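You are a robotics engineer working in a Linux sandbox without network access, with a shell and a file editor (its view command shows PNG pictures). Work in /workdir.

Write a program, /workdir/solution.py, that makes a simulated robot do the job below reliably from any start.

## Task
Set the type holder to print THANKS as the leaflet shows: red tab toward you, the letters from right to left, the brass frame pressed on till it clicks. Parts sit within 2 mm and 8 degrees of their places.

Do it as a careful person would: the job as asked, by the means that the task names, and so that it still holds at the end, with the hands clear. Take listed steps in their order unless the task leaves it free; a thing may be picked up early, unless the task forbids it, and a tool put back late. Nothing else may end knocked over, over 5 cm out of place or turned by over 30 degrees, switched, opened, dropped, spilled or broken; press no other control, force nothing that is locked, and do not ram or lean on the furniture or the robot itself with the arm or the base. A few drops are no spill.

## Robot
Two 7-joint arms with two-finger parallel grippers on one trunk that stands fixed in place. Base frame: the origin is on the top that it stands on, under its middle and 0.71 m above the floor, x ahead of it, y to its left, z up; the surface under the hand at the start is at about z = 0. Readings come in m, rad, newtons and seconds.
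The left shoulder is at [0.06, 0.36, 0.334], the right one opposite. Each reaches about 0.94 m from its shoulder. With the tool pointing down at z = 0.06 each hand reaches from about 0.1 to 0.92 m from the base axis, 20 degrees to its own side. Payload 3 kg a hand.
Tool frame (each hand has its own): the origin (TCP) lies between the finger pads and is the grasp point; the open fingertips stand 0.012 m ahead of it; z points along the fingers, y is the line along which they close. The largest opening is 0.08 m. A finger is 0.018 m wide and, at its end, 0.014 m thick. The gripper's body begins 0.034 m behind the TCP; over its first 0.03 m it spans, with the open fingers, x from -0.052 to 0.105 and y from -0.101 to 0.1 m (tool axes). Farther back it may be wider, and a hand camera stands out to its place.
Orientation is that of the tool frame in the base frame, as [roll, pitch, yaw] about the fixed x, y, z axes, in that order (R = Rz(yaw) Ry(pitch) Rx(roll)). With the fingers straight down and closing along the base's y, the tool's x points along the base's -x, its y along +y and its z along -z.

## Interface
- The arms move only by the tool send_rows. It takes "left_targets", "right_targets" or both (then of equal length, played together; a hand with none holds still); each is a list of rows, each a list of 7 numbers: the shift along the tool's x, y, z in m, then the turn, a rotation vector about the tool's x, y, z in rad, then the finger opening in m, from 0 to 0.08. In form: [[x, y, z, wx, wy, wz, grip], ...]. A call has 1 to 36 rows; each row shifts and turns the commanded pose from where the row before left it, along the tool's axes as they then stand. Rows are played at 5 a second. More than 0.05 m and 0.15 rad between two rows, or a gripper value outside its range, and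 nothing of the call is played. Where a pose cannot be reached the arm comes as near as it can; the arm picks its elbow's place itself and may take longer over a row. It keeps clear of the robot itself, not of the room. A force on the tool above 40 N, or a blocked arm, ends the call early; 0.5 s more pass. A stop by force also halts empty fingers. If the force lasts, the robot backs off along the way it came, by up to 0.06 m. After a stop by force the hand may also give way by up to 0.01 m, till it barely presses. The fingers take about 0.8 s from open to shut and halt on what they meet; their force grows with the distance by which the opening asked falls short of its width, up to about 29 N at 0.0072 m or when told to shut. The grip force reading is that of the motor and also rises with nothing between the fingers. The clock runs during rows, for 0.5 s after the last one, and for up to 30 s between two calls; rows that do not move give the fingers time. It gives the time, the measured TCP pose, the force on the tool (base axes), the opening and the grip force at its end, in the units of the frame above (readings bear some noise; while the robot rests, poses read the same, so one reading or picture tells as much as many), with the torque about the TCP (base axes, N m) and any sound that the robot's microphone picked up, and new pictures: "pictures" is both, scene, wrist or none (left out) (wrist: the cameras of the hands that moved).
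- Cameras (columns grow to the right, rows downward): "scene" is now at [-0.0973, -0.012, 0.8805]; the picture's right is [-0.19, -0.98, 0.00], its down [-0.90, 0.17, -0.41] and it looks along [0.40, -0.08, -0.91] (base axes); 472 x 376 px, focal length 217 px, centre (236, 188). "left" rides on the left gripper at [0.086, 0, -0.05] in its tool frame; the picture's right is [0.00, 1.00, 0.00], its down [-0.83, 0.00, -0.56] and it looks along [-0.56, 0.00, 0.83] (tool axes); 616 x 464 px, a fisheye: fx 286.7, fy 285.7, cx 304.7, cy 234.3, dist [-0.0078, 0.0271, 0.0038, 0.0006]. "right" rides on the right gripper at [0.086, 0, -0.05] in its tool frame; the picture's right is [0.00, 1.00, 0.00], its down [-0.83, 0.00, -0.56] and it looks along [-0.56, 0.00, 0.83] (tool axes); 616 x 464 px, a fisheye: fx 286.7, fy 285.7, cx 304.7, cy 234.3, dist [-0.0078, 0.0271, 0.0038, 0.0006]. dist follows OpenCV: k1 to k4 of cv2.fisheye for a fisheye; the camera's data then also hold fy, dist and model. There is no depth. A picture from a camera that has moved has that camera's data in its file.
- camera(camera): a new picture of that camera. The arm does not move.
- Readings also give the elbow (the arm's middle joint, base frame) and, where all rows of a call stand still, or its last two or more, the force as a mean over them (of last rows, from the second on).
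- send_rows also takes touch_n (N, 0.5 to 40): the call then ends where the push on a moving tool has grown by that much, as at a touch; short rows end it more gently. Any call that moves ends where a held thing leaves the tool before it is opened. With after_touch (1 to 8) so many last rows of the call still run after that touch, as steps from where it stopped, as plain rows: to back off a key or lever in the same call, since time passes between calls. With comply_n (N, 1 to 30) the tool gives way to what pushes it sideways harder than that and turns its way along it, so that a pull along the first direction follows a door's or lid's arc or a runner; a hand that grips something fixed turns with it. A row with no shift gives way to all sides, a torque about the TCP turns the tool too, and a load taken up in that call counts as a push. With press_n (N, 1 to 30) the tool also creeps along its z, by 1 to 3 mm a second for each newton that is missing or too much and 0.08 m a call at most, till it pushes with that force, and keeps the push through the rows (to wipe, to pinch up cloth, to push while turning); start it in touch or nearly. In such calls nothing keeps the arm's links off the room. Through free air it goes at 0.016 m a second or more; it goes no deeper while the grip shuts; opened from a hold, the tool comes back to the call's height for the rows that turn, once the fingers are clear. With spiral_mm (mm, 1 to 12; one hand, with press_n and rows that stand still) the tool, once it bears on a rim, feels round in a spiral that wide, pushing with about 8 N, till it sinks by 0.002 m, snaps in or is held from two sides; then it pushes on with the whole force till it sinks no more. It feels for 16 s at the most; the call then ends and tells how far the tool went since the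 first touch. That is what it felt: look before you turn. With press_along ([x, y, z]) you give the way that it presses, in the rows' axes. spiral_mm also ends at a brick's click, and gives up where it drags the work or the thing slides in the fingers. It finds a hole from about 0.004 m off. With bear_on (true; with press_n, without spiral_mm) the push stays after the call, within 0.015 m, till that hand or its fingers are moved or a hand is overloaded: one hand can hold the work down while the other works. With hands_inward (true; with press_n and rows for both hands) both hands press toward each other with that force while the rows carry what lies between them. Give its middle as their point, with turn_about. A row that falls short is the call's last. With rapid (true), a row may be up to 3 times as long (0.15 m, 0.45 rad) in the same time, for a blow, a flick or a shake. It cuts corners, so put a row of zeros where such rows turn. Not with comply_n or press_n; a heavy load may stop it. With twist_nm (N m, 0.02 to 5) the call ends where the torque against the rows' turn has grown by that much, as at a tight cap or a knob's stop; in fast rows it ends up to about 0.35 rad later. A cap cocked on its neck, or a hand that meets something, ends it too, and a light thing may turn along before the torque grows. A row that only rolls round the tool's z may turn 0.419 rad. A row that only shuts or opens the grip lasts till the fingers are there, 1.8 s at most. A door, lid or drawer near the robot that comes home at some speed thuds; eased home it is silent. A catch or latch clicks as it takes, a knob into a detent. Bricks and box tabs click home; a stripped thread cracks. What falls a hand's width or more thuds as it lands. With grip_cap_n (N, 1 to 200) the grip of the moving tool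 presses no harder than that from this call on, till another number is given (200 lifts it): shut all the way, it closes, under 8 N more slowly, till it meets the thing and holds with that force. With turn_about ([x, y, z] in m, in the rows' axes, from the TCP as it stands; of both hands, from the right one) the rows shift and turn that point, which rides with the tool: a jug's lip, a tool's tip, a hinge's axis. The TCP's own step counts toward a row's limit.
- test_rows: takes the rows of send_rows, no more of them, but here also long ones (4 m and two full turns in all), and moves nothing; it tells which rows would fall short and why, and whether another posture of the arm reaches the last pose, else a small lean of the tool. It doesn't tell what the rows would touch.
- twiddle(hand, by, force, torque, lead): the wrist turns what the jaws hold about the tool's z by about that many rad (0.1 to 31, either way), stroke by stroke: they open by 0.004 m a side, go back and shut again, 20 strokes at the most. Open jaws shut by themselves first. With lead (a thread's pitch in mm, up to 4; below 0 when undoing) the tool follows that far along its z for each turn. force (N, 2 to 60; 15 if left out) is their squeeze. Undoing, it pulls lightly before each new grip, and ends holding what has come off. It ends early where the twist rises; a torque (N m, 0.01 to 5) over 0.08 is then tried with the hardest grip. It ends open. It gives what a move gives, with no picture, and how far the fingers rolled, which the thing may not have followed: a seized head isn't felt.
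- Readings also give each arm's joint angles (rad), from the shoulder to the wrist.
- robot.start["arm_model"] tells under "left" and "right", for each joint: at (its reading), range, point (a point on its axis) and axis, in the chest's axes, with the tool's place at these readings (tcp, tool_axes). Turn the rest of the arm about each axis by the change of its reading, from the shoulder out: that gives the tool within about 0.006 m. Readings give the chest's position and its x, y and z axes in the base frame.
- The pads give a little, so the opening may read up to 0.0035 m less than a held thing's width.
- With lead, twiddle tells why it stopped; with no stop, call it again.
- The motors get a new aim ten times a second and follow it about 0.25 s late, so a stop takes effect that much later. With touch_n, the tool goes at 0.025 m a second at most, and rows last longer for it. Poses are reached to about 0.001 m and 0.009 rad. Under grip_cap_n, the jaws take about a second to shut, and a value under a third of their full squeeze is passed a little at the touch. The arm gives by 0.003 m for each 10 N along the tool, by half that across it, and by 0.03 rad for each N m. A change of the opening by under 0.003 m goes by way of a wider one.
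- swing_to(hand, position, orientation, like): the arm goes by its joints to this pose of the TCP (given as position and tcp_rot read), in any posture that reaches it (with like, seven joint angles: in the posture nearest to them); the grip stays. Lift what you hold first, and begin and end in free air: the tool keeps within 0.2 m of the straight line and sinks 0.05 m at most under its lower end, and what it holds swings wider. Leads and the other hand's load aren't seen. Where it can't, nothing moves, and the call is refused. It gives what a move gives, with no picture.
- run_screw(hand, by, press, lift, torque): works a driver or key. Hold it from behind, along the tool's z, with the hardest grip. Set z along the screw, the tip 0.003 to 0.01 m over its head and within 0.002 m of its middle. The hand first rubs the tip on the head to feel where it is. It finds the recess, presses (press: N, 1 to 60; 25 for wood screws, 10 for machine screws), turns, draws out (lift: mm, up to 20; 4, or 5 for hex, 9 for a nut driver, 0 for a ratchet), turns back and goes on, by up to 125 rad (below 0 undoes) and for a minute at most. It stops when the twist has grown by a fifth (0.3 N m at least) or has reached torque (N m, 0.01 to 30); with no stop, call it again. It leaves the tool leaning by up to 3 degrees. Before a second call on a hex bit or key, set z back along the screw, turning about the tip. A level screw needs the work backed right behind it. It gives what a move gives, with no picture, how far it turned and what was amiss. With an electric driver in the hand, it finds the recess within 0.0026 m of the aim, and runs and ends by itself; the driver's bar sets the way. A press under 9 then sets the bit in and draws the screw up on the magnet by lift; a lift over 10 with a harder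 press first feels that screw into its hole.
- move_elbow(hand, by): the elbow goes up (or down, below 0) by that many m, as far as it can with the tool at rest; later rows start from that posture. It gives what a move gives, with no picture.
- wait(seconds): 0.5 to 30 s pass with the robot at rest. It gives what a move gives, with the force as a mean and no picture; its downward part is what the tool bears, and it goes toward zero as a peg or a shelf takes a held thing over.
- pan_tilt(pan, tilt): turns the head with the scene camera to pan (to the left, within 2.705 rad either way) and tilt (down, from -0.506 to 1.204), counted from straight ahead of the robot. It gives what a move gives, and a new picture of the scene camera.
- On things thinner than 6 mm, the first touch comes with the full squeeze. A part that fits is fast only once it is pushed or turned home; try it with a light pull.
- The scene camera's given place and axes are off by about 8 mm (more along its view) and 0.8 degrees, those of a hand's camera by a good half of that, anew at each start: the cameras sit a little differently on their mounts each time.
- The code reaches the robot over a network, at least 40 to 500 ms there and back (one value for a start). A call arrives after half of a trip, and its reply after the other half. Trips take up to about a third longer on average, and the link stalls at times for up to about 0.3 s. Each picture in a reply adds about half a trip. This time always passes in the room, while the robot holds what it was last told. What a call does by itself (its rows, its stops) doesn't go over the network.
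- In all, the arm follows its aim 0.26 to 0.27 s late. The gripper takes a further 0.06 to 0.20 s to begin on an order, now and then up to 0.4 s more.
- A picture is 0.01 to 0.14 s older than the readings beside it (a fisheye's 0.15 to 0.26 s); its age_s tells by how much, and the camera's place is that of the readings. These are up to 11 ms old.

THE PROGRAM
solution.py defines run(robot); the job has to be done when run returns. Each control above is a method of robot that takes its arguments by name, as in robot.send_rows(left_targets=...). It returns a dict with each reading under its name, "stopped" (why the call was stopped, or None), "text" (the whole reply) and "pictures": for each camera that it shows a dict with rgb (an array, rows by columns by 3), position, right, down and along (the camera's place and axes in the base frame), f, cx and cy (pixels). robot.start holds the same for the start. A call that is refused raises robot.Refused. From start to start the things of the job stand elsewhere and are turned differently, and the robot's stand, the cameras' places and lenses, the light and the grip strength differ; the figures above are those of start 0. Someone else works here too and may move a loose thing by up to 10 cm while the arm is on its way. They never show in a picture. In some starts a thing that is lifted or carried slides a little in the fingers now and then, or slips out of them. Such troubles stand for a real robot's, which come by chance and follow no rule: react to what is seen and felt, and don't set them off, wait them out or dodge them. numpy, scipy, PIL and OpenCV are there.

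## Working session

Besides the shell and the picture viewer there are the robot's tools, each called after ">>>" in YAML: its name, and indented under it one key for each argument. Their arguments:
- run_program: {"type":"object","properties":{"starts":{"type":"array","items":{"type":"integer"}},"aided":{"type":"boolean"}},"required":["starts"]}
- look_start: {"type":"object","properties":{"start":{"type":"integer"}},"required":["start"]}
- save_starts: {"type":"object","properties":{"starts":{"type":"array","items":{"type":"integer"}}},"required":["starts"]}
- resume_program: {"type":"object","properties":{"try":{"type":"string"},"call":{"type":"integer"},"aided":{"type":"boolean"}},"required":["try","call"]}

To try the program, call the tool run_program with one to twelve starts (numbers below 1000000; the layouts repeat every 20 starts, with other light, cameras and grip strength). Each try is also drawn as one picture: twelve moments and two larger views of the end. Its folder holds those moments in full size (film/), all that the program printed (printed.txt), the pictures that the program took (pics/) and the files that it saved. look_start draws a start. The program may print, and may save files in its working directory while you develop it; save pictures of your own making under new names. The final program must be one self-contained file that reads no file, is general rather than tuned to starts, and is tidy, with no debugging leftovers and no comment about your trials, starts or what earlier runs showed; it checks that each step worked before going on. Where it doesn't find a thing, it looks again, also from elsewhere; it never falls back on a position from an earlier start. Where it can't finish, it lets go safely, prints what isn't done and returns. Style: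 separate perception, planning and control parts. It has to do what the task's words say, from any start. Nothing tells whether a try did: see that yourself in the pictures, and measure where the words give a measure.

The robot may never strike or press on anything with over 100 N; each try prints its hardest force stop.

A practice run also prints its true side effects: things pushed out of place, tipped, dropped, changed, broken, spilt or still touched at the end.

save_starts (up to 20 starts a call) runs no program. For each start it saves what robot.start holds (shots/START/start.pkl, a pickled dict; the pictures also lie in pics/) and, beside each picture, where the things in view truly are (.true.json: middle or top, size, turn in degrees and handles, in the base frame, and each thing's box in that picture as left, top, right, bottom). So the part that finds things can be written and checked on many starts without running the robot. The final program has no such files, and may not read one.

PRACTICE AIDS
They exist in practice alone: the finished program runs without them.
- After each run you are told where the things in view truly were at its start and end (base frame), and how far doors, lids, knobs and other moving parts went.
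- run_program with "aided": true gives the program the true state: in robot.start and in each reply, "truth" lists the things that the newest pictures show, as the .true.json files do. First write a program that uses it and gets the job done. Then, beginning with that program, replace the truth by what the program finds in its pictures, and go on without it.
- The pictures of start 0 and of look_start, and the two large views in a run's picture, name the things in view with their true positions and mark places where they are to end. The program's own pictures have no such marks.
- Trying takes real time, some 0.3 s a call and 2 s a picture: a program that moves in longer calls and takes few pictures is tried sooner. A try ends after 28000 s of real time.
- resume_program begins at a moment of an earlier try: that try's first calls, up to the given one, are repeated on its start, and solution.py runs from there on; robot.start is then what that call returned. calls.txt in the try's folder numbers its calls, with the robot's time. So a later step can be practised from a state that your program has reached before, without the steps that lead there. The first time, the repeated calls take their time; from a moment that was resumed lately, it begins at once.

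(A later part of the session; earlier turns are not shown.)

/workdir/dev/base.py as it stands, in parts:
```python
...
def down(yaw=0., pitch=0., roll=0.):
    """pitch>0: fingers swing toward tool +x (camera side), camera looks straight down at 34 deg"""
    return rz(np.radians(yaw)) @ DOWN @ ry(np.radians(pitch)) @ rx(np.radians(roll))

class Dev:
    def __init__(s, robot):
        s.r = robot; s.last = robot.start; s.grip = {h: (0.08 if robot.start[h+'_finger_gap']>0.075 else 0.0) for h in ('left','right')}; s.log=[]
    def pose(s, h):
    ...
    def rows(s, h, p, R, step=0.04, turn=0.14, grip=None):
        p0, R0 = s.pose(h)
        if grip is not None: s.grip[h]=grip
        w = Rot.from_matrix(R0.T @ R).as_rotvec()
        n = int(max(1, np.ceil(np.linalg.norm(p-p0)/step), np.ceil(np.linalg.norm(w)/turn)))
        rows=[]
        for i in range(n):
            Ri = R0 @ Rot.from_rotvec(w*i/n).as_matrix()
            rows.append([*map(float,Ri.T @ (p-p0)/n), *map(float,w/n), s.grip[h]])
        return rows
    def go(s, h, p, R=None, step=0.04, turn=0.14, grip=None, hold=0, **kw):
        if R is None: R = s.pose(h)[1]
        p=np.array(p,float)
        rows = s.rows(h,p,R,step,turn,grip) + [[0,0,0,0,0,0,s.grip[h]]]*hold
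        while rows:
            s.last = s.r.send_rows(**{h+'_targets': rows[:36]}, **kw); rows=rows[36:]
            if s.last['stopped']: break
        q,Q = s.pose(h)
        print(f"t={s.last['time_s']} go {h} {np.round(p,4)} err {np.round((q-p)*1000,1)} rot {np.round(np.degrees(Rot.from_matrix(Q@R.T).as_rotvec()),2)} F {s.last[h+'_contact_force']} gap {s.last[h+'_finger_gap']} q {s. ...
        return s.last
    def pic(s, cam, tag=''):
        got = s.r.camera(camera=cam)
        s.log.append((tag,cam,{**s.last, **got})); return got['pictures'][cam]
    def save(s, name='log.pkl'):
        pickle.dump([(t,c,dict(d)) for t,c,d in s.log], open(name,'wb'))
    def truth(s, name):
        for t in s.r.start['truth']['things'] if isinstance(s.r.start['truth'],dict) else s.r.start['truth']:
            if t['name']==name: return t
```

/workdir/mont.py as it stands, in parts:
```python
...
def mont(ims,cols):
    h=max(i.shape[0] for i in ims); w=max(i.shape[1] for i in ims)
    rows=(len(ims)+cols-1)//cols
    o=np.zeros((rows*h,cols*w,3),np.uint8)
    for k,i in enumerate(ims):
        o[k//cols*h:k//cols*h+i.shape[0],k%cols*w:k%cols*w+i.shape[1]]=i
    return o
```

View /workdir/v/a.png

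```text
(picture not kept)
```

```bash
cd /workdir; ls . dev runs; python3 -c "
import pickle,numpy as np
from scipy.spatial.transform import Rotation as Rot
np.set_printoptions(precision=4,suppress=True,linewidth=200)
L=pickle.load(open('runs/004_start0/log.pkl','rb'))
for t,c,d in L:
    p=d['pictures'][c]; R=Rot.from_euler('xyz',d[c+'_tcp_rot']).as_matrix(); P=np.array(d[c+'_position'])
    C=np.c_[p['right'],p['down'],p['along']]
    print(c,R.T@(p['position']-P),np.degrees(Rot.from_matrix(R.T@C).as_euler('xyz')),p['age_s'],d['time_s'])
for s in range(20):
    d=pickle.load(open(f'shots/{s}/start.pkl','rb'))
    for c in ['left','right']:
        p=d['pictures'][c]; R=Rot.from_euler('xyz',d[c+'_tcp_rot']).as_matrix(); P=np.array(d[c+'_position'])
        C=np.c_[p['right'],p['down'],p['along']]
        if s<6: print(s,c,R.T@(p['position']-P),np.degrees(Rot.from_matrix(R.T@C).as_euler('xyz')),p['f'],p['fy'],p['cx'],p['cy'],p['dist'],p['rgb'].shape, d['pictures']['scene']['f'])
"
```

```text
.:
dev
mont.py
pics
runs
shots
solution.py
start0
tab.py
v

dev:
base.py
e1.py

runs:
002_start1
003_start0
004_start0
right [ 0.0852 -0.0002 -0.0511] [-34.2783   0.1005  89.9545] 0.258 4.6
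right [ 0.086   0.     -0.0513] [-34.2699  -0.0243  90.0311] 0.249 6.8
right [ 0.0859  0.0002 -0.0511] [-34.2486   0.0304  90.0411] 0.24 8.7
right [ 0.0859  0.     -0.051 ] [-34.2866   0.0226  89.9641] 0.255 10.4
right [ 0.0857 -0.0001 -0.0506] [-34.2082   0.0255  89.9636] 0.234 11.9
right [ 0.0855 -0.0002 -0.0509] [-34.2209   0.0076  89.9513] 0.249 13.5
right [ 0.0857 -0.0007 -0.0512] [-34.1993  -0.0286  90.0325] 0.238 16.2
right [ 0.086  -0.0006 -0.0512] [-34.1714  -0.0465  90.0635] 0.239 18.1
right [ 0.0857 -0.0002 -0.0512] [-34.2208   0.0443  90.0189] 0.249 21.6
right [ 0.0862 -0.0007 -0.051 ] [-34.2308  -0.0904  90.0139] 0.254 26.8
left [ 0.0867 -0.0005 -0.0496] [-34.2349  -0.0139  90.0286] 0.177 33.9
left [ 0.0866 -0.0007 -0.0496] [-34.2278   0.1117  90.0148] 0.187 37.4
0 left [ 0.0868  0.0001 -0.0495] [-34.2415  -0.0225  89.991 ] 286.7 285.7 304.7 234.3 [-0.0078  0.0271  0.0038  0.0006] (464, 616, 3) 217.2
0 right [ 0.0856  0.0003 -0.0506] [-34.2574  -0.0392  89.9705] 286.7 285.7 304.7 234.3 [-0.0078  0.0271  0.0038  0.0006] (464, 616, 3) 217.2
1 left [ 0.086  -0.0002 -0.0498] [-34.2161   0.0609  89.9772] 286.7 285.7 304.7 234.3 [-0.0078  0.0271  0.0038  0.0006] (464, 616, 3) 196.9
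1 right [ 0.0866 -0.0001 -0.0509] [-34.2335   0.062   89.9779] 286.7 285.7 304.7 234.3 [-0.0078  0.0271  0.0038  0.0006] (464, 616, 3) 196.9
2 left [ 0.0868 -0.0003 -0.0497] [-34.2415   0.0065  89.9542] 286.7 285.7 304.7 234.3 [-0.0078  0.0271  0.0038  0.0006] (464, 616, 3) 204.8
2 right [ 0.0857  0.0001 -0.051 ] [-34.2574   0.013   89.9339] 286.7 285.7 304.7 234.3 [-0.0078  0.0271  0.0038  0.0006] (464, 616, 3) 204.8
3 left [ 0.0856 -0.0002 -0.0495] [-34.1621  -0.0235  89.9664] 286.7 285.7 304.7 234.3 [-0.0078  0.0271  0.0038  0.0006] (464, 616, 3) 208.5
3 right [ 0.0868  0.0002 -0.0508] [-34.1668  -0.0708  89.9481] 286.7 285.7 304.7 234.3 [-0.0078  0.0271  0.0038  0.0006] (464, 616, 3) 208.5
4 left [ 0.0861  0.0003 -0.0497] [-34.1875  -0.0238  90.0447] 286.7 285.7 304.7 234.3 [-0.0078  0.0271  0.0038  0.0006] (464, 616, 3) 202.0
4 right [ 0.0863 -0.0006 -0.0507] [-34.1747  -0.0215  90.1132] 286.7 285.7 304.7 234.3 [-0.0078  0.0271  0.0038  0.0006] (464, 616, 3) 202.0
5 left [ 0.0864 -0.0002 -0.0497] [-34.2208  -0.0153  89.9607] 286.7 285.7 304.7 234.3 [-0.0078  0.0271  0.0038  0.0006] (464, 616, 3) 182.0
5 right [ 0.0859  0.0005 -0.0506] [-34.2335  -0.0261  89.9435] 286.7 285.7 304.7 234.3 [-0.0078  0.0271  0.0038  0.0006] (464, 616, 3) 182.0
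```

```bash
cd /workdir; cat >> dev/base.py <<'E'

CAMP=np.array([0.086,0,-0.051])
def view(target,yaw,pitch,dist,off=0.):
    """tool pose that puts target on the ray `off` degrees from the optical axis (toward the fingers)"""
    R=down(yaw,pitch); a=np.radians(34.2+off)
    ray=R@np.array([-np.sin(a),0,np.cos(a)])
    return np.array(target)-dist*ray-R@CAMP, R
E
cat > dev/e2.py <<'E'
def run(robot):
    d = Dev(robot)
    d.go('left',[0.45,0.40,0.35],down())
    H=[0.235,-0.052,0.034]
    d.go('right',[0.33,-0.05,0.20],down(0,0))
    for yaw,pitch,dist,off in [(0,20,0.2,0),(0,0,0.16,0),(45,10,0.15,0),(90,0,0.15,0),(90,25,0.15,0),(130,10,0.16,0),(90,0,0.12,15),(30,30,0.13,-10),(-45,10,0.16,0),(-90,0,0.15,0),(-90,25,0.16,0),(-90,0,0.12,15),(-140,15,0.16,0),(-180,10,0.16,0),(-180,30,0.14,0)]:
        p,R=view(H,yaw,pitch,dist,off)
        y0=getattr(d,'y',0)
        if abs(yaw-y0)>60: d.go('right',p+[0,0,.02],down((yaw+y0)/2,pitch))
        d.y=yaw
        d.go('right',p,R,hold=2); d.pic('right','H')
    d.go('right',[0.3,-0.05,0.12],down(-90,0))
    print('rest')
    for i in range(4):
        r=robot.wait(seconds=0.5); d.last=r; pc=d.pic('right','rest') ; print(r['right_position'],r['right_tcp_rot'],pc['position'],r['right_joint angles'],r['right_contact_force'])
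    print('small steps')
    for ax in range(3):
        for st in [.0003]*5+[-.0003]*5+[.001,.001,-.001,-.001]:
            row=[0.]*6+[.08]; row[ax]=st
            r=robot.send_rows(right_targets=[row]); d.last=r
            print(ax,st,r['right_position'],r['right_tcp_rot'],r['time_s'])
    t=robot.test_rows(right_targets=[[0,0.13,0.1,0,0,0,.08],[0,0,0,0,0,3.0,.08],[0,0,0,0,0,-3.0,.08],[0,0,0,0,0,-3.0,.08]]); print(t)
    t=robot.test_rows(right_targets=[[0,0.01,0.01,0,0,0,.08]]); print(t)
    d.go('right',[0.35,-0.05,0.12],down(0,0))
    for nm in 'EL HTANS'.replace(' ',''):
        c=np.array(d.truth(f'letter {nm.lower()} block')['centre'])+[0,0,.014]
        for yaw,pitch,dist,off in [(0,30,0.11,0),(-35,5,0.11,12),(35,5,0.11,12)]:
            p,R=view(c,yaw,pitch,dist,off)
            d.go('right',p,R,hold=2); d.pic('right',nm)
    d.save()
E
cat dev/base.py dev/e2.py > solution.py
```

```text
(no output)
```

>>> run_program:
  starts: [0]
  aided: true

```text
start 0: the program ran to its end; ended at 135 s after 129 calls; force stops 0; side effects: none; picture: runs/005_start0/film.png
truly, at the start (base frame, m): type holder middle [0.23, -0.052, 0.023], turned -86.0 degrees; letter t block middle [0.467, 0.093, 0.014], turned 44.0 degrees; letter h block middle [0.222, -0.178, 0.026], turned -130.0 degrees; letter a block middle [0.457, -0.025, 0.014], turned -88.0 degrees; letter n block middle [0.468, -0.08, 0.014], turned -73.0 degrees; letter k block middle [0.298, 0.109, 0.01], turned 99.0 degrees; letter s block middle [0.46, -0.132, 0.014], turned 100.0 degrees; brass frame middle [0.159, -0.057, 0.02], turned -86.0 degrees; stamp leaflet middle [0.637, 0.089, 0.133], turned -90.0 degrees; flask lid middle [0.717, -0.188, 0.147], turned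 -90.0 degrees; phone stand middle [0.402, -0.273, 0.037], turned -114.0 degrees; olive gel pen cap middle [0.4, 0.114, 0.004], turned 81.0 degrees; vacuum flask middle [0.717, -0.188, 0.073], turned -90.0 degrees; letter l block middle [0.38, -0.072, 0.026], turned -86.0 degrees; letter e block middle [0.313, -0.017, 0.026], turned -86.0 degrees; frosted gel pen cap middle [0.319, 0.137, 0.004], turned -102.0 degrees
truly, at the end (base frame, m): type holder middle [0.23, -0.052, 0.023], turned -86.0 degrees; letter t block middle [0.467, 0.093, 0.014], turned 44.0 degrees; letter a block middle [0.457, -0.025, 0.014], turned -88.0 degrees; letter n block middle [0.468, -0.08, 0.014], turned -73.0 degrees; letter k block middle [0.298, 0.109, 0.01], turned 99.0 degrees; letter s block middle [0.46, -0.132, 0.014], turned 100.0 degrees; brass frame middle [0.159, -0.057, 0.02], turned -86.0 degrees; letter l block middle [0.38, -0.072, 0.026], turned -86.0 degrees; phone stand middle [0.402, -0.273, 0.037], turned -114.0 degrees; letter e block middle [0.313, -0.017, 0.026], turned -86.0 degrees; stamp work board middle [0.27, -0.05, 0.006], turned -86.0 degrees; remote control middle [0.679, -0.242, 0.007], turned -99.0 degrees; olive gel pen cap middle [0.4, 0.114, 0.004], turned 81.0 degrees; vacuum flask middle [0.717, -0.188, 0.073], turned -90.0 degrees; stamp leaflet middle [0.639, 0.089, 0.133], turned -90.0 degrees; flask lid middle [0.717, -0.188, 0.147], turned -90.0 degrees
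183   0.0645] err [-0.3 -0.5 -0.2] rot [-0.12 -0.21  0.07] F [0.0, -0.4, 0.0] gap 0.0801 q [-0.438, -0.401, 1.635, 3.025, 1.442, 0.487, 0.396] stop None
t=104.0 go right [ 0.2292 -0.173   0.0645] err [-0.8  1.4  1.3] rot [ 0.41  0.27 -0.12] F [0.3, 0.4, 0.6] gap 0.0801 q [-0.445, -0.319, 1.63, 3.009, 1.129, 0.415, -0.541] stop None
t=107.2 go right [0.5079 0.093  0.0505] err [ 0.3  0.1 -1.1] rot [-0.08 -0.21 -0.16] F [-1.4, 0.8, 0.1] gap 0.0801 q [-1.871, -1.117, 2.313, 1.377, 1.012, 1.538, 0.234] stop None
t=109.5 go right [0.4742 0.088  0.0525] err [-1.  -0.2 -0.3] rot [-0.02  0.13  0.02] F [0.4, 0.1, 0.7] gap 0.0801 q [-1.426, -1.019, 2.14, 1.871, 1.171, 1.002, 0.735] stop None
t=112.4 go right [0.4742 0.098  0.0525] err [ 0.9 -0.5 -1.1] rot [-0.3   0.26 -0.01] F [-0.4, 0.2, 0.0] gap 0.0801 q [-1.499, -0.986, 2.224, 1.794, 0.958, 0.995, -0.333] stop None
t=114.8 go right [ 0.4979 -0.025   0.0505] err [ 2.  -0.7 -2. ] rot [ 0.18 -0.38  0.28] F [-0.5, 0.1, 0.4] gap 0.0801 q [-1.803, -0.988, 2.227, 1.754, 0.972, 1.442, -0.012] stop None
t=117.1 go right [ 0.4642 -0.03    0.0525] err [-1.8 -0.8  1.7] rot [-0.09  0.33 -0.19] F [-0.6, -0.3, 0.3] gap 0.0801 q [-1.372, -0.906, 2.066, 2.187, 1.229, 0.93, 0.492] stop None
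t=120.0 go right [ 0.4642 -0.02    0.0525] err [0.  1.1 0.2] rot [-0.22 -0.04 -0.05] F [-0.1, 1.0, -0.7] gap 0.0801 q [-1.428, -0.855, 2.15, 2.136, 1.016, 0.866, -0.562] stop None
t=122.3 go right [ 0.5089 -0.08    0.0505] err [-0.5  1.5  1.6] rot [-0.08 -0.32  0.25] F [-0.4, 1.0, 0.3] gap 0.0801 q [-1.815, -0.981, 2.175, 1.829, 0.956, 1.445, -0.105] stop None
t=124.7 go right [ 0.4752 -0.085   0.0525] err [ 0.3 -0.8 -1. ] rot [ 0.34  0.23 -0.23] F [0.6, -0.7, 0.3] gap 0.0801 q [-1.417, -0.908, 2.039, 2.253, 1.271, 0.934, 0.354] stop None
t=127.6 go right [ 0.4752 -0.075   0.0525] err [ 1.1  0.6 -1.1] rot [0.08 0.04 0.21] F [-0.1, 0.5, 0.6] gap 0.0801 q [-1.456, -0.852, 2.112, 2.217, 1.066, 0.852, -0.705] stop None
t=130.0 go right [ 0.5009 -0.132   0.0505] err [-0.5 -1.3  1. ] rot [-0.18  0.02  0.01] F [0.3, 0.1, 0.3] gap 0.0801 q [-1.803, -0.969, 2.122, 1.946, 0.951, 1.424, -0.209] stop None
t=132.3 go right [ 0.4672 -0.137   0.0525] err [-0.4 -0.1 -0.5] rot [ 0.16 -0.13 -0.23] F [0.3, -0.4, -0.2] gap 0.0801 q [-1.393, -0.916, 1.981, 2.358, 1.328, 0.941, 0.229] stop None
t=135.3 go right [ 0.4672 -0.127   0.0525] err [0.  1.4 0.1] rot [0.03 0.   0.33] F [0.1, 0.6, 0.1] gap 0.0801 q [-1.421, -0.85, 2.047, 2.328, 1.133, 0.846, -0.834] stop None
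```

```bash
cd /workdir; r=$(ls -d runs/* | tail -1); echo $r; cut -c1-900 $r/printed.txt | sed -n '12,78p' | cut -c1-700 | sed 's/gap 0.0801//'
```

```text
runs/005_start0
t=26.9 go right [ 0.2422 -0.0592  0.1148] err [0.1 1.5 1.5] rot [ 0.04  0.08 -0.01] F [-0.5, 0.0, -0.2]  q [0.463, -0.096, 0.611, 2.861, 0.642, 0.377, 1.257] stop None
t=29.6 go right [ 0.235  -0.0537  0.1071] err [ 0.7 -0.1 -1. ] rot [-0.    0.02  0.01] F [0.9, -0.4, -0.9]  q [-0.326, -0.307, 1.564, 2.822, 0.785, 0.442, 2.072] stop None
t=31.5 go right [ 0.235  -0.0828  0.1094] err [-1.6 -0.2 -0.1] rot [-0.08 -0.29  0.28] F [-0.1, -0.6, 0.4]  q [0.101, -0.176, 1.082, 2.901, 1.871, 0.316, 0.953] stop None
t=34.3 go right [ 0.235  -0.0472  0.0614] err [ 0.2  1.4 -1.5] rot [ 0.11  0.09 -0.1 ] F [-1.2, 0.9, -0.2]  q [-0.553, -0.717, 1.909, 2.698, 1.375, 0.686, 1.71] stop None
t=35.9 go right [ 0.2218 -0.0631  0.1136] err [  8.5   8.3 -25.1] rot [-7.24  3.16 24.5 ] F [0.0, 0.3, -0.2]  q [-0.311, -0.787, 1.745, 2.8, 1.538, 0.689, 2.084] stop None
t=36.8 go right [ 0.2248 -0.052   0.1148] err [  5.5  -2.9 -26.4] rot [-3.17  1.24 64.78] F [0.3, -0.1, -0.2]  q [-0.311, -0.787, 1.747, 2.8, 1.536, 0.689, 2.08] stop None
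t=37.7 go right [ 0.1963 -0.052   0.0865] err [34.3 -2.2  1.9] rot [-14.05  18.66  63.59] F [-0.6, -0.7, 0.0]  q [-0.312, -0.785, 1.749, 2.8, 1.55, 0.684, 2.072] stop None
t=39.3 go right [ 0.3  -0.05  0.12] err [ 1.3 -1.5  1.6] rot [-0.12  0.49  0.18] F [1.2, 0.7, 0.3]  q [-0.565, -0.764, 1.642, 2.649, 1.164, 0.859, 1.679] stop None
rest
[0.3011, -0.0515, 0.1214] [-3.136, 0.0, 1.572] [0.302  0.0348 0.1725] [-0.564, -0.766, 1.642, 2.651, 1.168, 0.857, 1.681] [0.2, -0.8, -0.8]
[0.3011, -0.0515, 0.1214] [-3.136, 0.0, 1.572] [0.302  0.0348 0.1725] [-0.564, -0.766, 1.642, 2.651, 1.168, 0.857, 1.681] [0.1, 0.2, 0.2]
[0.3011, -0.0515, 0.1214] [-3.136, 0.0, 1.572] [0.302  0.0348 0.1725] [-0.564, -0.766, 1.642, 2.651, 1.168, 0.857, 1.681] [-0.6, -0.5, 0.1]
[0.3011, -0.0515, 0.1214] [-3.136, 0.0, 1.572] [0.302  0.0348 0.1725] [-0.564, -0.766, 1.642, 2.651, 1.168, 0.857, 1.681] [0.1, -0.9, -0.9]
small steps
0 0.0003 [0.3004, -0.0501, 0.1214] [-3.136, 0.0, 1.572] 44.9
0 0.0003 [0.3005, -0.0503, 0.1214] [-3.136, 0.0, 1.572] 45.7
0 0.0003 [0.2994, -0.0503, 0.1203] [-3.136, 0.0, 1.571] 46.6
0 0.0003 [0.2995, -0.049, 0.1202] [-3.136, 0.0, 1.572] 47.4
0 0.0003 [0.2995, -0.0491, 0.1202] [-3.136, 0.0, 1.572] 48.2
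0 -0.0003 [0.2995, -0.0491, 0.1202] [-3.136, 0.0, 1.572] 49.0
0 -0.0003 [0.2995, -0.0491, 0.1202] [-3.136, 0.0, 1.572] 49.8
0 -0.0003 [0.2995, -0.0491, 0.1202] [-3.136, 0.0, 1.572] 50.6
0 -0.0003 [0.2995, -0.0491, 0.1202] [-3.136, 0.0, 1.572] 51.4
0 -0.0003 [0.2996, -0.0494, 0.1193] [-3.136, 0.0, 1.571] 52.2
0 0.001 [0.2997, -0.0481, 0.1208] [-3.136, 0.0, 1.572] 53.0
0 0.001 [0.2998, -0.0476, 0.12] [-3.135, 0.0, 1.572] 53.8
0 -0.001 [0.2998, -0.0476, 0.1201] [-3.137, 0.0, 1.573] 54.6
0 -0.001 [0.2994, -0.0499, 0.12] [-3.137, 0.0, 1.571] 55.4
1 0.0003 [0.2996, -0.0487, 0.121] [-3.137, 0.0, 1.573] 56.2
1 0.0003 [0.2996, -0.0492, 0.1205] [-3.137, 0.0, 1.573] 57.0
1 0.0003 [0.2996, -0.0492, 0.1205] [-3.137, 0.0, 1.573] 57.8
1 0.0003 [0.3009, -0.0505, 0.1206] [-3.137, 0.0, 1.571] 58.6
1 0.0003 [0.3009, -0.0505, 0.1192] [-3.137, 0.0, 1.571] 59.4
1 -0.0003 [0.3008, -0.0504, 0.1193] [-3.137, 0.0, 1.573] 60.2
1 -0.0003 [0.3011, -0.0493, 0.1193] [-3.135, 0.0, 1.573] 61.0
1 -0.0003 [0.2999, -0.0493, 0.1194] [-3.136, 0.0, 1.572] 61.8
1 -0.0003 [0.2999, -0.0493, 0.1194] [-3.136, 0.0, 1.572] 62.6
1 -0.0003 [0.2987, -0.0502, 0.1193] [-3.136, 0.0, 1.571] 63.6
1 0.001 [0.3001, -0.0494, 0.1192] [-3.134, 0.0, 1.572] 64.5
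1 0.001 [0.3011, -0.0494, 0.1192] [-3.136, 0.0, 1.572] 65.2
1 -0.001 [0.2999, -0.0502, 0.1195] [-3.136, 0.0, 1.572] 66.1
1 -0.001 [0.2991, -0.0508, 0.1202] [-3.136, 0.0, 1.57] 66.9
2 0.0003 [0.2992, -0.0503, 0.1198] [-3.136, 0.0, 1.572] 67.7
2 0.0003 [0.2992, -0.0503, 0.1198] [-3.136, 0.0, 1.572] 68.5
2 0.0003 [0.2991, -0.0501, 0.1187] [-3.136, 0.0, 1.57] 69.3
2 0.0003 [0.2991, -0.0501, 0.1187] [-3.136, 0.0, 1.572] 70.1
2 0.0003 [0.2991, -0.0501, 0.1187] [-3.136, 0.0, 1.572] 71.1
2 -0.0003 [0.2991, -0.0501, 0.1187] [-3.136, 0.0, 1.572] 71.9
2 -0.0003 [0.2991, -0.0505, 0.1198] [-3.136, 0.0, 1.572] 72.7
2 -0.0003 [0.2994, -0.0504, 0.1208] [-3.136, 0.0, 1.572] 73.5
2 -0.0003 [0.2994, -0.0503, 0.1208] [-3.136, 0.0, 1.572] 74.3
2 -0.0003 [0.2994, -0.0503, 0.1208] [-3.136, 0.0, 1.572] 75.1
2 0.001 [0.2993, -0.0492, 0.1196] [-3.136, 0.0, 1.572] 75.9
2 0.001 [0.2993, -0.0495, 0.1186] [-3.136, 0.0, 1.57] 76.7
2 -0.001 [0.2991, -0.0504, 0.1196] [-3.136, 0.0, 1.572] 77.5
2 -0.001 [0.2992, -0.0505, 0.1206] [-3.136, 0.0, 1.572] 78.3
{'stopped': None, 'text': "right hand would fall short: row 2, 3 (row 2: the arm would meet the robot's body; short by 0.0 m and 2.321 rad; another posture of the arm reaches the last pose)", 'right hand would fall short': "row 2, 3 (row 2: the arm would meet the robot's body; short by 0.0 m and 2.321 rad; another posture of the arm reaches the last pose)", 'truth': [{'name': 'type holder', 'centre': [0.23, -0.052, 0.023], 'size': [0.16, 0.058, 0.022], 'yaw': -86.0, 'tilt': 0, 'foot_top_z': [0.012, 0.034]}, {'name': 'letter t block', 'centre': [0.467, 0.093, 0.014], 'size': [0.02, 0.026, 0.028], 'yaw': 44.0, 'tilt': 0, 'foot_top_z': [0.0, 0.028]}, {'name': 'letter h block', 'centre': [0.222,
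{'stopped': None, 'text': 'every row is in reach', 'every row is in reach': '', 'truth': [{'name': 'type holder', 'centre': [0.23, -0.052, 0.023], 'size': [0.16, 0.058, 0.022], 'yaw': -86.0, 'tilt': 0, 'foot_top_z': [0.012, 0.034]}, {'name': 'letter t block', 'centre': [0.467, 0.093, 0.014], 'size': [0.02, 0.026, 0.028], 'yaw': 44.0, 'tilt': 0, 'foot_top_z': [0.0, 0.028]}, {'name': 'letter h block', 'centre': [0.222, -0.178, 0.026], 'size': [0.02, 0.026, 0.028], 'yaw': -130.0, 'tilt': 0, 'foot_top_z': [0.012, 0.04]}, {'name': 'letter a block', 'centre': [0.457, -0.025, 0.014], 'size': [0.02, 0.026, 0.028], 'yaw': -88.0, 'tilt': 0, 'foot_top_z': [0.0, 0.028]}, {'name': 'letter n block', 'cent
t=81.5 go right [ 0.35 -0.05  0.12] err [ 0.5  0.4 -0.1] rot [ 0.15 -0.23  0.03] F [-0.5, 0.9, 0.0]  q [-0.846, -0.489, 1.792, 2.587, 0.887, 0.632, 0.197] stop None
t=83.3 go right [ 0.3539 -0.017   0.0625] err [-0.8 -1.4 -0.7] rot [ 0.02 -0.09 -0.39] F [0.2, 0.1, -0.2]  q [-1.477, -0.682, 2.222, 2.21, 0.958, 1.213, 0.07] stop None
t=85.6 go right [ 0.3202 -0.022   0.0645] err [1.  0.2 0.6] rot [0.08 0.07 0.01] F [-0.7, -0.8, 0.1]  q [-1.012, -0.611, 2.056, 2.513, 1.185, 0.677, 0.661] stop None
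t=88.5 go right [ 0.3202 -0.012   0.0645] err [0.1 0.4 0.2] rot [-0.25  0.3   0.22] F [0.2, -0.2, 1.1]  q [-1.119, -0.545, 2.162, 2.475, 0.901, 0.641, -0.328] stop None
t=90.9 go right [ 0.4209 -0.072   0.0625] err [-0.  -0.1 -0.7] rot [-0.08 -0.21 -0.27] F [-0.2, -0.3, 0.3]  q [-1.634, -0.764, 2.19, 2.126, 0.913, 1.285, -0.051] stop None
t=93.2 go right [ 0.3872 -0.077   0.0645] err [-0.9 -0.1  0.9] rot [ 0.07 -0.06  0.18] F [-0.2, 0.0, 0.1]  q [-1.182, -0.672, 2.019, 2.491, 1.203, 0.744, 0.459] stop None
t=96.2 go right [ 0.3872 -0.067   0.0645] err [-0.6  0.5  1.2] rot [ 0.28 -0.04  0.2 ] F [0.0, 0.0, -0.5]  q [-1.269, -0.59, 2.124, 2.461, 0.939, 0.665, -0.539] stop None
t=98.6 go right [ 0.2629 -0.178   0.0625] err [ 1.5 -0.1 -0.8] rot [-0.08  0.08 -0.16] F [1.0, -0.4, 0.0]  q [-1.178, -0.442, 1.913, 2.744, 0.92, 0.993, -0.136] stop None
t=100.9 go right [ 0.2292 -0.183   0.0645] err [-0.3 -0.5 -0.2] rot [-0.12 -0.21  0.07] F [0.0, -0.4, 0.0]  q [-0.438, -0.401, 1.635, 3.025, 1.442, 0.487, 0.396] stop None
```

```bash
cd /workdir; mkdir -p src; cat > dev/geo0.py <<'E'
import numpy as np, cv2, pickle
from scipy.spatial.transform import Rotation as Rot
np.set_printoptions(precision=4,suppress=True,linewidth=200)
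def pose(p,R=np.eye(3)):
    T=np.eye(4); T[:3,:3]=R; T[:3,3]=p; return T
def nudge(v): return pose(v[:3],Rot.from_rotvec(v[3:6]).as_matrix())
def rz(a): return Rot.from_rotvec([0,0,a]).as_matrix()
def app(T,P): return P@T[:3,:3].T+T[:3,3]
inv=np.linalg.inv
def camT(p):
    u,_,vt=np.linalg.svd(np.c_[p['right'],p['down'],p['along']]); return pose(p['position'],u@vt)
def proj(p,Q,di=(0,0,0,0)):
    r=np.hypot(Q[...,0],Q[...,1])+1e-12; th=np.arctan2(r,Q[...,2]); k=p['dist']; t2=th*th
    d=th*(1+t2*(k[0]+di[3]+t2*(k[1]+t2*(k[2]+t2*k[3]))))/r*(1+di[0])
    return np.stack([p['f']*d*Q[...,0]+p['cx']+di[1],p['fy']*d*Q[...,1]+p['cy']+di[2]],-1)
def rect(p,C,T,w,h,res,z=0):
    x,y=np.meshgrid(np.arange(-w/2,w/2,res)+res/2,-(np.arange(-h/2,h/2,res)+res/2))
    uv=proj(p,app(inv(C)@T,np.stack([x,y,x*0+z],-1))).astype(np.float32)
    return cv2.remap(p['rgb'],uv[...,0],uv[...,1],cv2.INTER_CUBIC)
E
cat > dev/t1.py <<'E'
import sys; sys.path[:0]=['.','dev']
from geo0 import *; from mont import mont
L=pickle.load(open('runs/005_start0/log.pkl','rb'))
T=pose([0.235,-0.0517,0.034],rz(np.radians(-86)))
ims=[]
for t,c,d in [L[i] for i in (0,3,7,10)]:
    p=d['pictures'][c]; a=rect(p,camT(p),T,0.19,0.08,0.0002)[...,::-1]
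    ims.append((255*(a/255.)**0.6).astype(np.uint8))
cv2.imwrite('v/a.png',mont(ims,2))
E
python3 dev/t1.py
```

```text
(no output)
```

View /workdir/v/a.png

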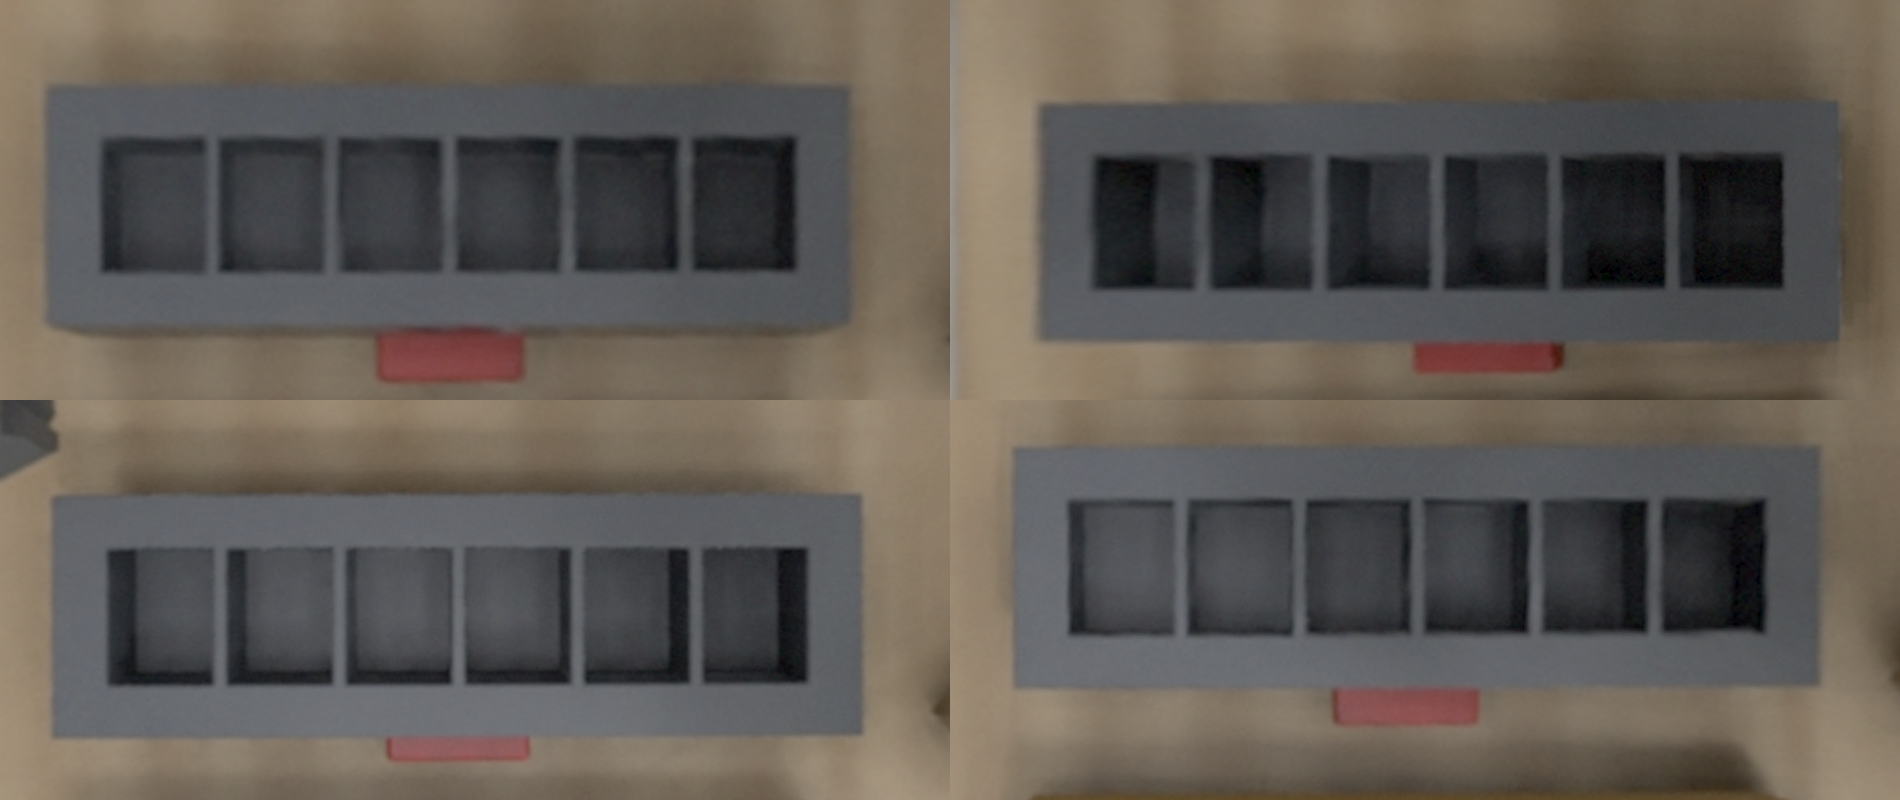

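```bash
cd /workdir; cat > dev/ba0.py <<'E'
import sys; sys.path[:0]=['.','dev']
from geo0 import *; from mont import mont
from scipy.optimize import least_squares
def rectseg(cx,cy,w,h,z):
    c=[(cx-w/2,cy-h/2,z),(cx+w/2,cy-h/2,z),(cx+w/2,cy+h/2,z),(cx-w/2,cy+h/2,z)]
    return [(c[i],c[(i+1)%4]) for i in range(4)]
def samples(segs,ns):
    P=[];D=[]
    for (a,b),n in zip(segs,ns):
        a=np.array(a);b=np.array(b); t=np.linspace(.12,.88,n)[:,None]; P.append(a+t*(b-a)); D.append(np.tile((b-a)/np.linalg.norm(b-a),(n,1)))
    return np.vstack(P),np.vstack(D)
def match(img,uv,n,r,pol=None):
    s=np.arange(-r-1,r+1.01,.5); t=np.c_[-n[:,1],n[:,0]]; pr=0
    for k in (-1.5,0,1.5):
        m=(uv[:,None]+s[None,:,None]*n[:,None]+k*t[:,None]).astype(np.float32)
        pr=pr+cv2.remap(img,m[...,0],m[...,1],cv2.INTER_CUBIC)/3
    d=(pr[:,2:]-pr[:,:-2]); s=s[1:-1]
    g=np.linalg.norm(d,axis=2)
    if pol is not None: g=np.where((pol[:,None]*d.sum(2))>=0,g,0)
    i=np.argmax((g*np.exp(-.5*(s/(.7*r))**2))[:,1:-1],1)+1; k=np.arange(len(i))
    for _ in range(2): i=np.clip(i+np.argmax(np.c_[g[k,i-1],g[k,i],g[k,i+1]],1)-1,1,len(s)-2)
    a,b,c=g[k,i-1],g[k,i],g[k,i+1]
    return s[i]+.5*np.clip(.5*(a-c)/np.minimum(a-2*b+c,-1e-6),-.5,.5),b
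def hmodel(q):
    W,H,pw,ph,pitch=q
    segs=rectseg(0,0,W,H,0)
    for i in range(6): segs+=rectseg((i-2.5)*pitch,0,pw,ph,0)
    return samples(segs,[30,10,30,10]+[6]*24)
if __name__=='__main__':
  L=[x for x in pickle.load(open('runs/005_start0/log.pkl','rb')) if x[0]=='H']
  NOM=pose([.086,0,-.051],Rot.from_euler('xyz',[-34.22,0,90],degrees=True).as_matrix())
  for mode in ['cam','tcp']:
   for intr in (0,1):
    V=[]
    for t,c,d in L:
        p=d['pictures'][c]
        tool=camT(p)@inv(NOM) if mode=='cam' else pose(d[c+'_position'],Rot.from_euler('xyz',d[c+'_tcp_rot']).as_matrix())
        V.append((p,tool,np.sqrt(p['rgb'].astype(np.float32))*16))
    T0=pose([0.235,-0.0517,0.034],rz(np.radians(-86)))
    x=np.r_[np.zeros(12),.0209,.0268,.0236,.048,0,0,0,0]; x[6:9]=[-.000,0,0]
    def pr(x,v,extra=None):
        P,D=hmodel([.16,x[15],x[12],x[13],x[14]]); M=inv(v[1]@NOM@nudge(x[6:12]))@T0@nudge(x[:6])
        if extra is not None: M=M@nudge(extra)
        di=x[16:20]*intr*[1,100,100,1]
        uv=proj(v[0],app(M,P),di); t=proj(v[0],app(M,P+1e-4*D),di)-uv; t/=np.linalg.norm(t,axis=1)[:,None]
        return uv,np.c_[t[:,1],-t[:,0]]
    # coarse per-view shift
    ex=[]
    for v in V:
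        g=cv2.GaussianBlur(v[2].sum(2),(0,0),1.2); gx=cv2.Sobel(g,5,1,0); gy=cv2.Sobel(g,5,0,1); best=(-1e9,)
        for dx in np.arange(-.009,.0091,.001):
            for dy in np.arange(-.009,.0091,.001):
                uv,n=pr(x,v,[dx,dy,0,0,0,0]); i=np.clip(uv.round().astype(int),0,[615,463]); e=(gx[i[:,1],i[:,0]]*n[:,0]+gy[i[:,1],i[:,0]]*n[:,1])
                s=np.minimum(abs(e[:80]),100).sum()-np.clip(e[80:],-100,100).sum()
                if s>best[0]: best=(s,[dx,dy,0,0,0,0])
        ex.append(best[1])
    pol=np.r_[np.zeros(80),-np.ones(144)]
    for it,r in enumerate([4,4,3,2,2]):
        O=[]
        for v,e in zip(V,ex):
            uv,n=pr(x,v,e if it==0 else None); s,w=match(v[2],uv,n,r,pol); ok=(w>6)&(uv[:,1]<455)&(uv[:,1]>5)&(uv[:,0]>30)&(uv[:,0]<590)
            O.append((uv+s[:,None]*n,n,ok))
        f=lambda x:np.concatenate([((pr(x,v)[0]-q)*n).sum(1)[ok] for v,(q,n,ok) in zip(V,O)]+[x[16:20]*1e-2])
        R=least_squares(f,x,loss='cauchy',f_scale=.5 if it>1 else 3,x_scale=1e-3); x=R.x
    print(mode,intr,'mad',np.median(abs(R.fun)).round(3),'holder',(T0@nudge(x[:6]))[:3,3],np.degrees(x[3:6]),'mount mm',x[6:9]*1e3,np.degrees(x[9:12]),'\n   dims',x[12:16]*1e3,'intr',x[16:]*[1,100,100,1])
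    sh=[]
    for v,(q,n,ok) in zip(V,O):
        R=least_squares(lambda e:((pr(x,v,np.r_[e,0,0,0])[0]-q)*n).sum(1)[ok],np.zeros(3),loss='cauchy',f_scale=.5,x_scale=1e-3); sh.append(np.r_[R.x*1e3,np.median(abs(R.fun))])
    print('   per-view shift sd mm',np.std(sh,0)[:3],'mad after',np.mean(sh,0)[3])
E
time python3 dev/ba0.py
```

```text
cam 0 mad 0.28 holder [ 0.236  -0.052   0.0337] [ 0.0152 -0.0141 -0.0592] mount mm [-4.6942  0.9532  2.597 ] [-0.362  -0.2148  0.1377] 
   dims [20.5543 26.5658 23.4054 47.8176] intr [0. 0. 0. 0.]
   per-view shift sd mm [0.0909 0.1581 0.1748] mad after 0.22212790597318013
cam 1 mad 0.268 holder [ 0.236  -0.052   0.0339] [-0.0235 -0.0191 -0.0924] mount mm [-4.793   1.0326  2.9612] [-0.6257 -0.7543  0.194 ] 
   dims [20.5694 26.5821 23.4248 47.8272] intr [-0.0043 -2.816   1.3879  0.0012]
   per-view shift sd mm [0.084  0.1354 0.1591] mad after 0.22016639768844465
tcp 0 mad 0.306 holder [ 0.2353 -0.0522  0.0333] [-0.0053 -0.0461 -0.0495] mount mm [-4.6406  0.6351  2.7713] [-0.3149 -0.2456  0.1344] 
   dims [20.5472 26.5982 23.4102 47.8283] intr [0. 0. 0. 0.]
   per-view shift sd mm [0.1112 0.1687 0.2082] mad after 0.2177522359907322
tcp 1 mad 0.296 holder [ 0.2353 -0.0522  0.0335] [-0.0907 -0.0626 -0.1139] mount mm [-4.694   0.7085  3.0509] [-0.8047 -1.0377  0.2273] 
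   dims [20.5575 26.6067 23.4184 47.815 ] intr [-0.0031 -3.9713  2.4779 -0.0012]
   per-view shift sd mm [0.1234 0.1641 0.2051] mad after 0.21704922158089565
real	1m3.799s
user	1m12.818s
sys	0m0.199s
```

```bash
cd /workdir; python3 - <<'E'
s=open('dev/base.py').read()
s=s.replace("s.log=[]","s.log=[]; s.cmd={}")
s=s.replace("p0, R0 = s.pose(h)\n        if grip","p0, R0 = s.cmd.get(h) or s.pose(h)\n        if grip")
s=s.replace("if R is None: R = s.pose(h)[1]","if R is None: R = (s.cmd.get(h) or s.pose(h))[1]")
s=s.replace("        q,Q = s.pose(h)\n","        q,Q = s.pose(h)\n        s.cmd[h]=None if (s.last['stopped'] or 'press_n' in kw or 'comply_n' in kw) else (p,R)\n        extra=[l for l in s.last['text'].split('\\n') if not l.startswith(('time_s','left','right_','chest','head','right joints allow','truth'))]\n        if extra: print('   >>',extra)\n")
s=s.replace(""" q {s.last[h+'_joint angles']} stop""",""" ff {s.last[h+'_finger_force']} stop""")
open('dev/base.py','w').write(s)
E
cat > dev/e3.py <<'E'
def run(robot):
    d = Dev(robot); h='right'
    d.go('left',[0.45,0.40,0.35],down())
    Hp=np.array([0.2353,-0.0522,0.034]); Hy=-86.07; HR=rz(np.radians(Hy))
    d.go(h,[0.35,-0.05,0.15],down(45,0))
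    for nm,slot,flip,off in [('t',0,0,0),('h',1,0,0),('a',2,1,0),('n',3,1,0),('s',5,0,.002),('e',4,1,-.002)]:
        t=d.truth(f'letter {nm} block'); c=np.array(t['centre']); top=t['foot_top_z'][1]
        yaw=(t['yaw']+90)%180-90 if nm in 'ts' else t['yaw']+180
        if nm=='s': yaw=100
        z=top-0.001
        d.go(h,[c[0],c[1],0.09],down(yaw),grip=0.036)
        d.go(h,[c[0],c[1],z],step=0.015,hold=1)
        d.go(h,[c[0],c[1],z],grip=0.0)
        d.go(h,[c[0],c[1],0.08],step=0.02); 
        P=Hp+HR@[(2.5-slot)*0.02345+off,off/2,0]
        d.go(h,P+[0,0,0.055],down(Hy+180))
        d.go(h,P+[0,0,0.031],step=0.01,hold=1); d.pic(h,'hover')
        print('insert',nm)
        d.go(h,P+[0,0,0.031],press_n=10,spiral_mm=4,hold=4)
        print('   at',np.round((d.pose(h)[0]-P)*1e3,1)); d.pic(h,'in')
        p=d.pose(h)[0]
        d.go(h,p,grip=0.034); d.go(h,p+[0,0,0.05],step=0.02)
    d.go(h,Hp+[0,0,0.06],down(Hy+180,10)); d.pic(h,'done')
    t=d.truth('brass frame'); c=np.array(t['centre'])
    d.go(h,[c[0],c[1],0.09],down(t['yaw']+180),grip=0.066)
    d.go(h,[c[0],c[1],0.029],step=0.015,hold=1)
    d.go(h,[c[0],c[1],0.029],grip=0.0)
    d.go(h,[c[0],c[1],0.09],step=0.02); d.pic(h,'frame')
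    d.go(h,Hp+[0,0,0.056],down(Hy+180))
    d.go(h,Hp+[0,0,0.036],step=0.01,hold=1); d.pic(h,'framehover')
    d.go(h,Hp+[0,0,0.0],touch_n=4,step=0.003);  d.pic(h,'frametouch')
    d.go(h,d.pose(h)[0],press_n=25,spiral_mm=4,hold=4)
    print('   at',np.round((d.pose(h)[0]-Hp)*1e3,1)); d.pic(h,'framein')
    p=d.pose(h)[0]
    d.go(h,p,grip=0.07); d.go(h,p+[0,0,0.06],step=0.02); d.pic(h,'end')
    d.go(h,[0.26,-0.05,0.065],down(0,0)); d.pic(h,'end')
    d.save()
E
cat dev/base.py dev/e3.py > solution.py; cat > last.sh <<'E'
#!/bin/bash
ls -d /workdir/runs/* | sort -V | tail -${1:-1}
E
chmod +x last.sh
```

```text
(no output)
```

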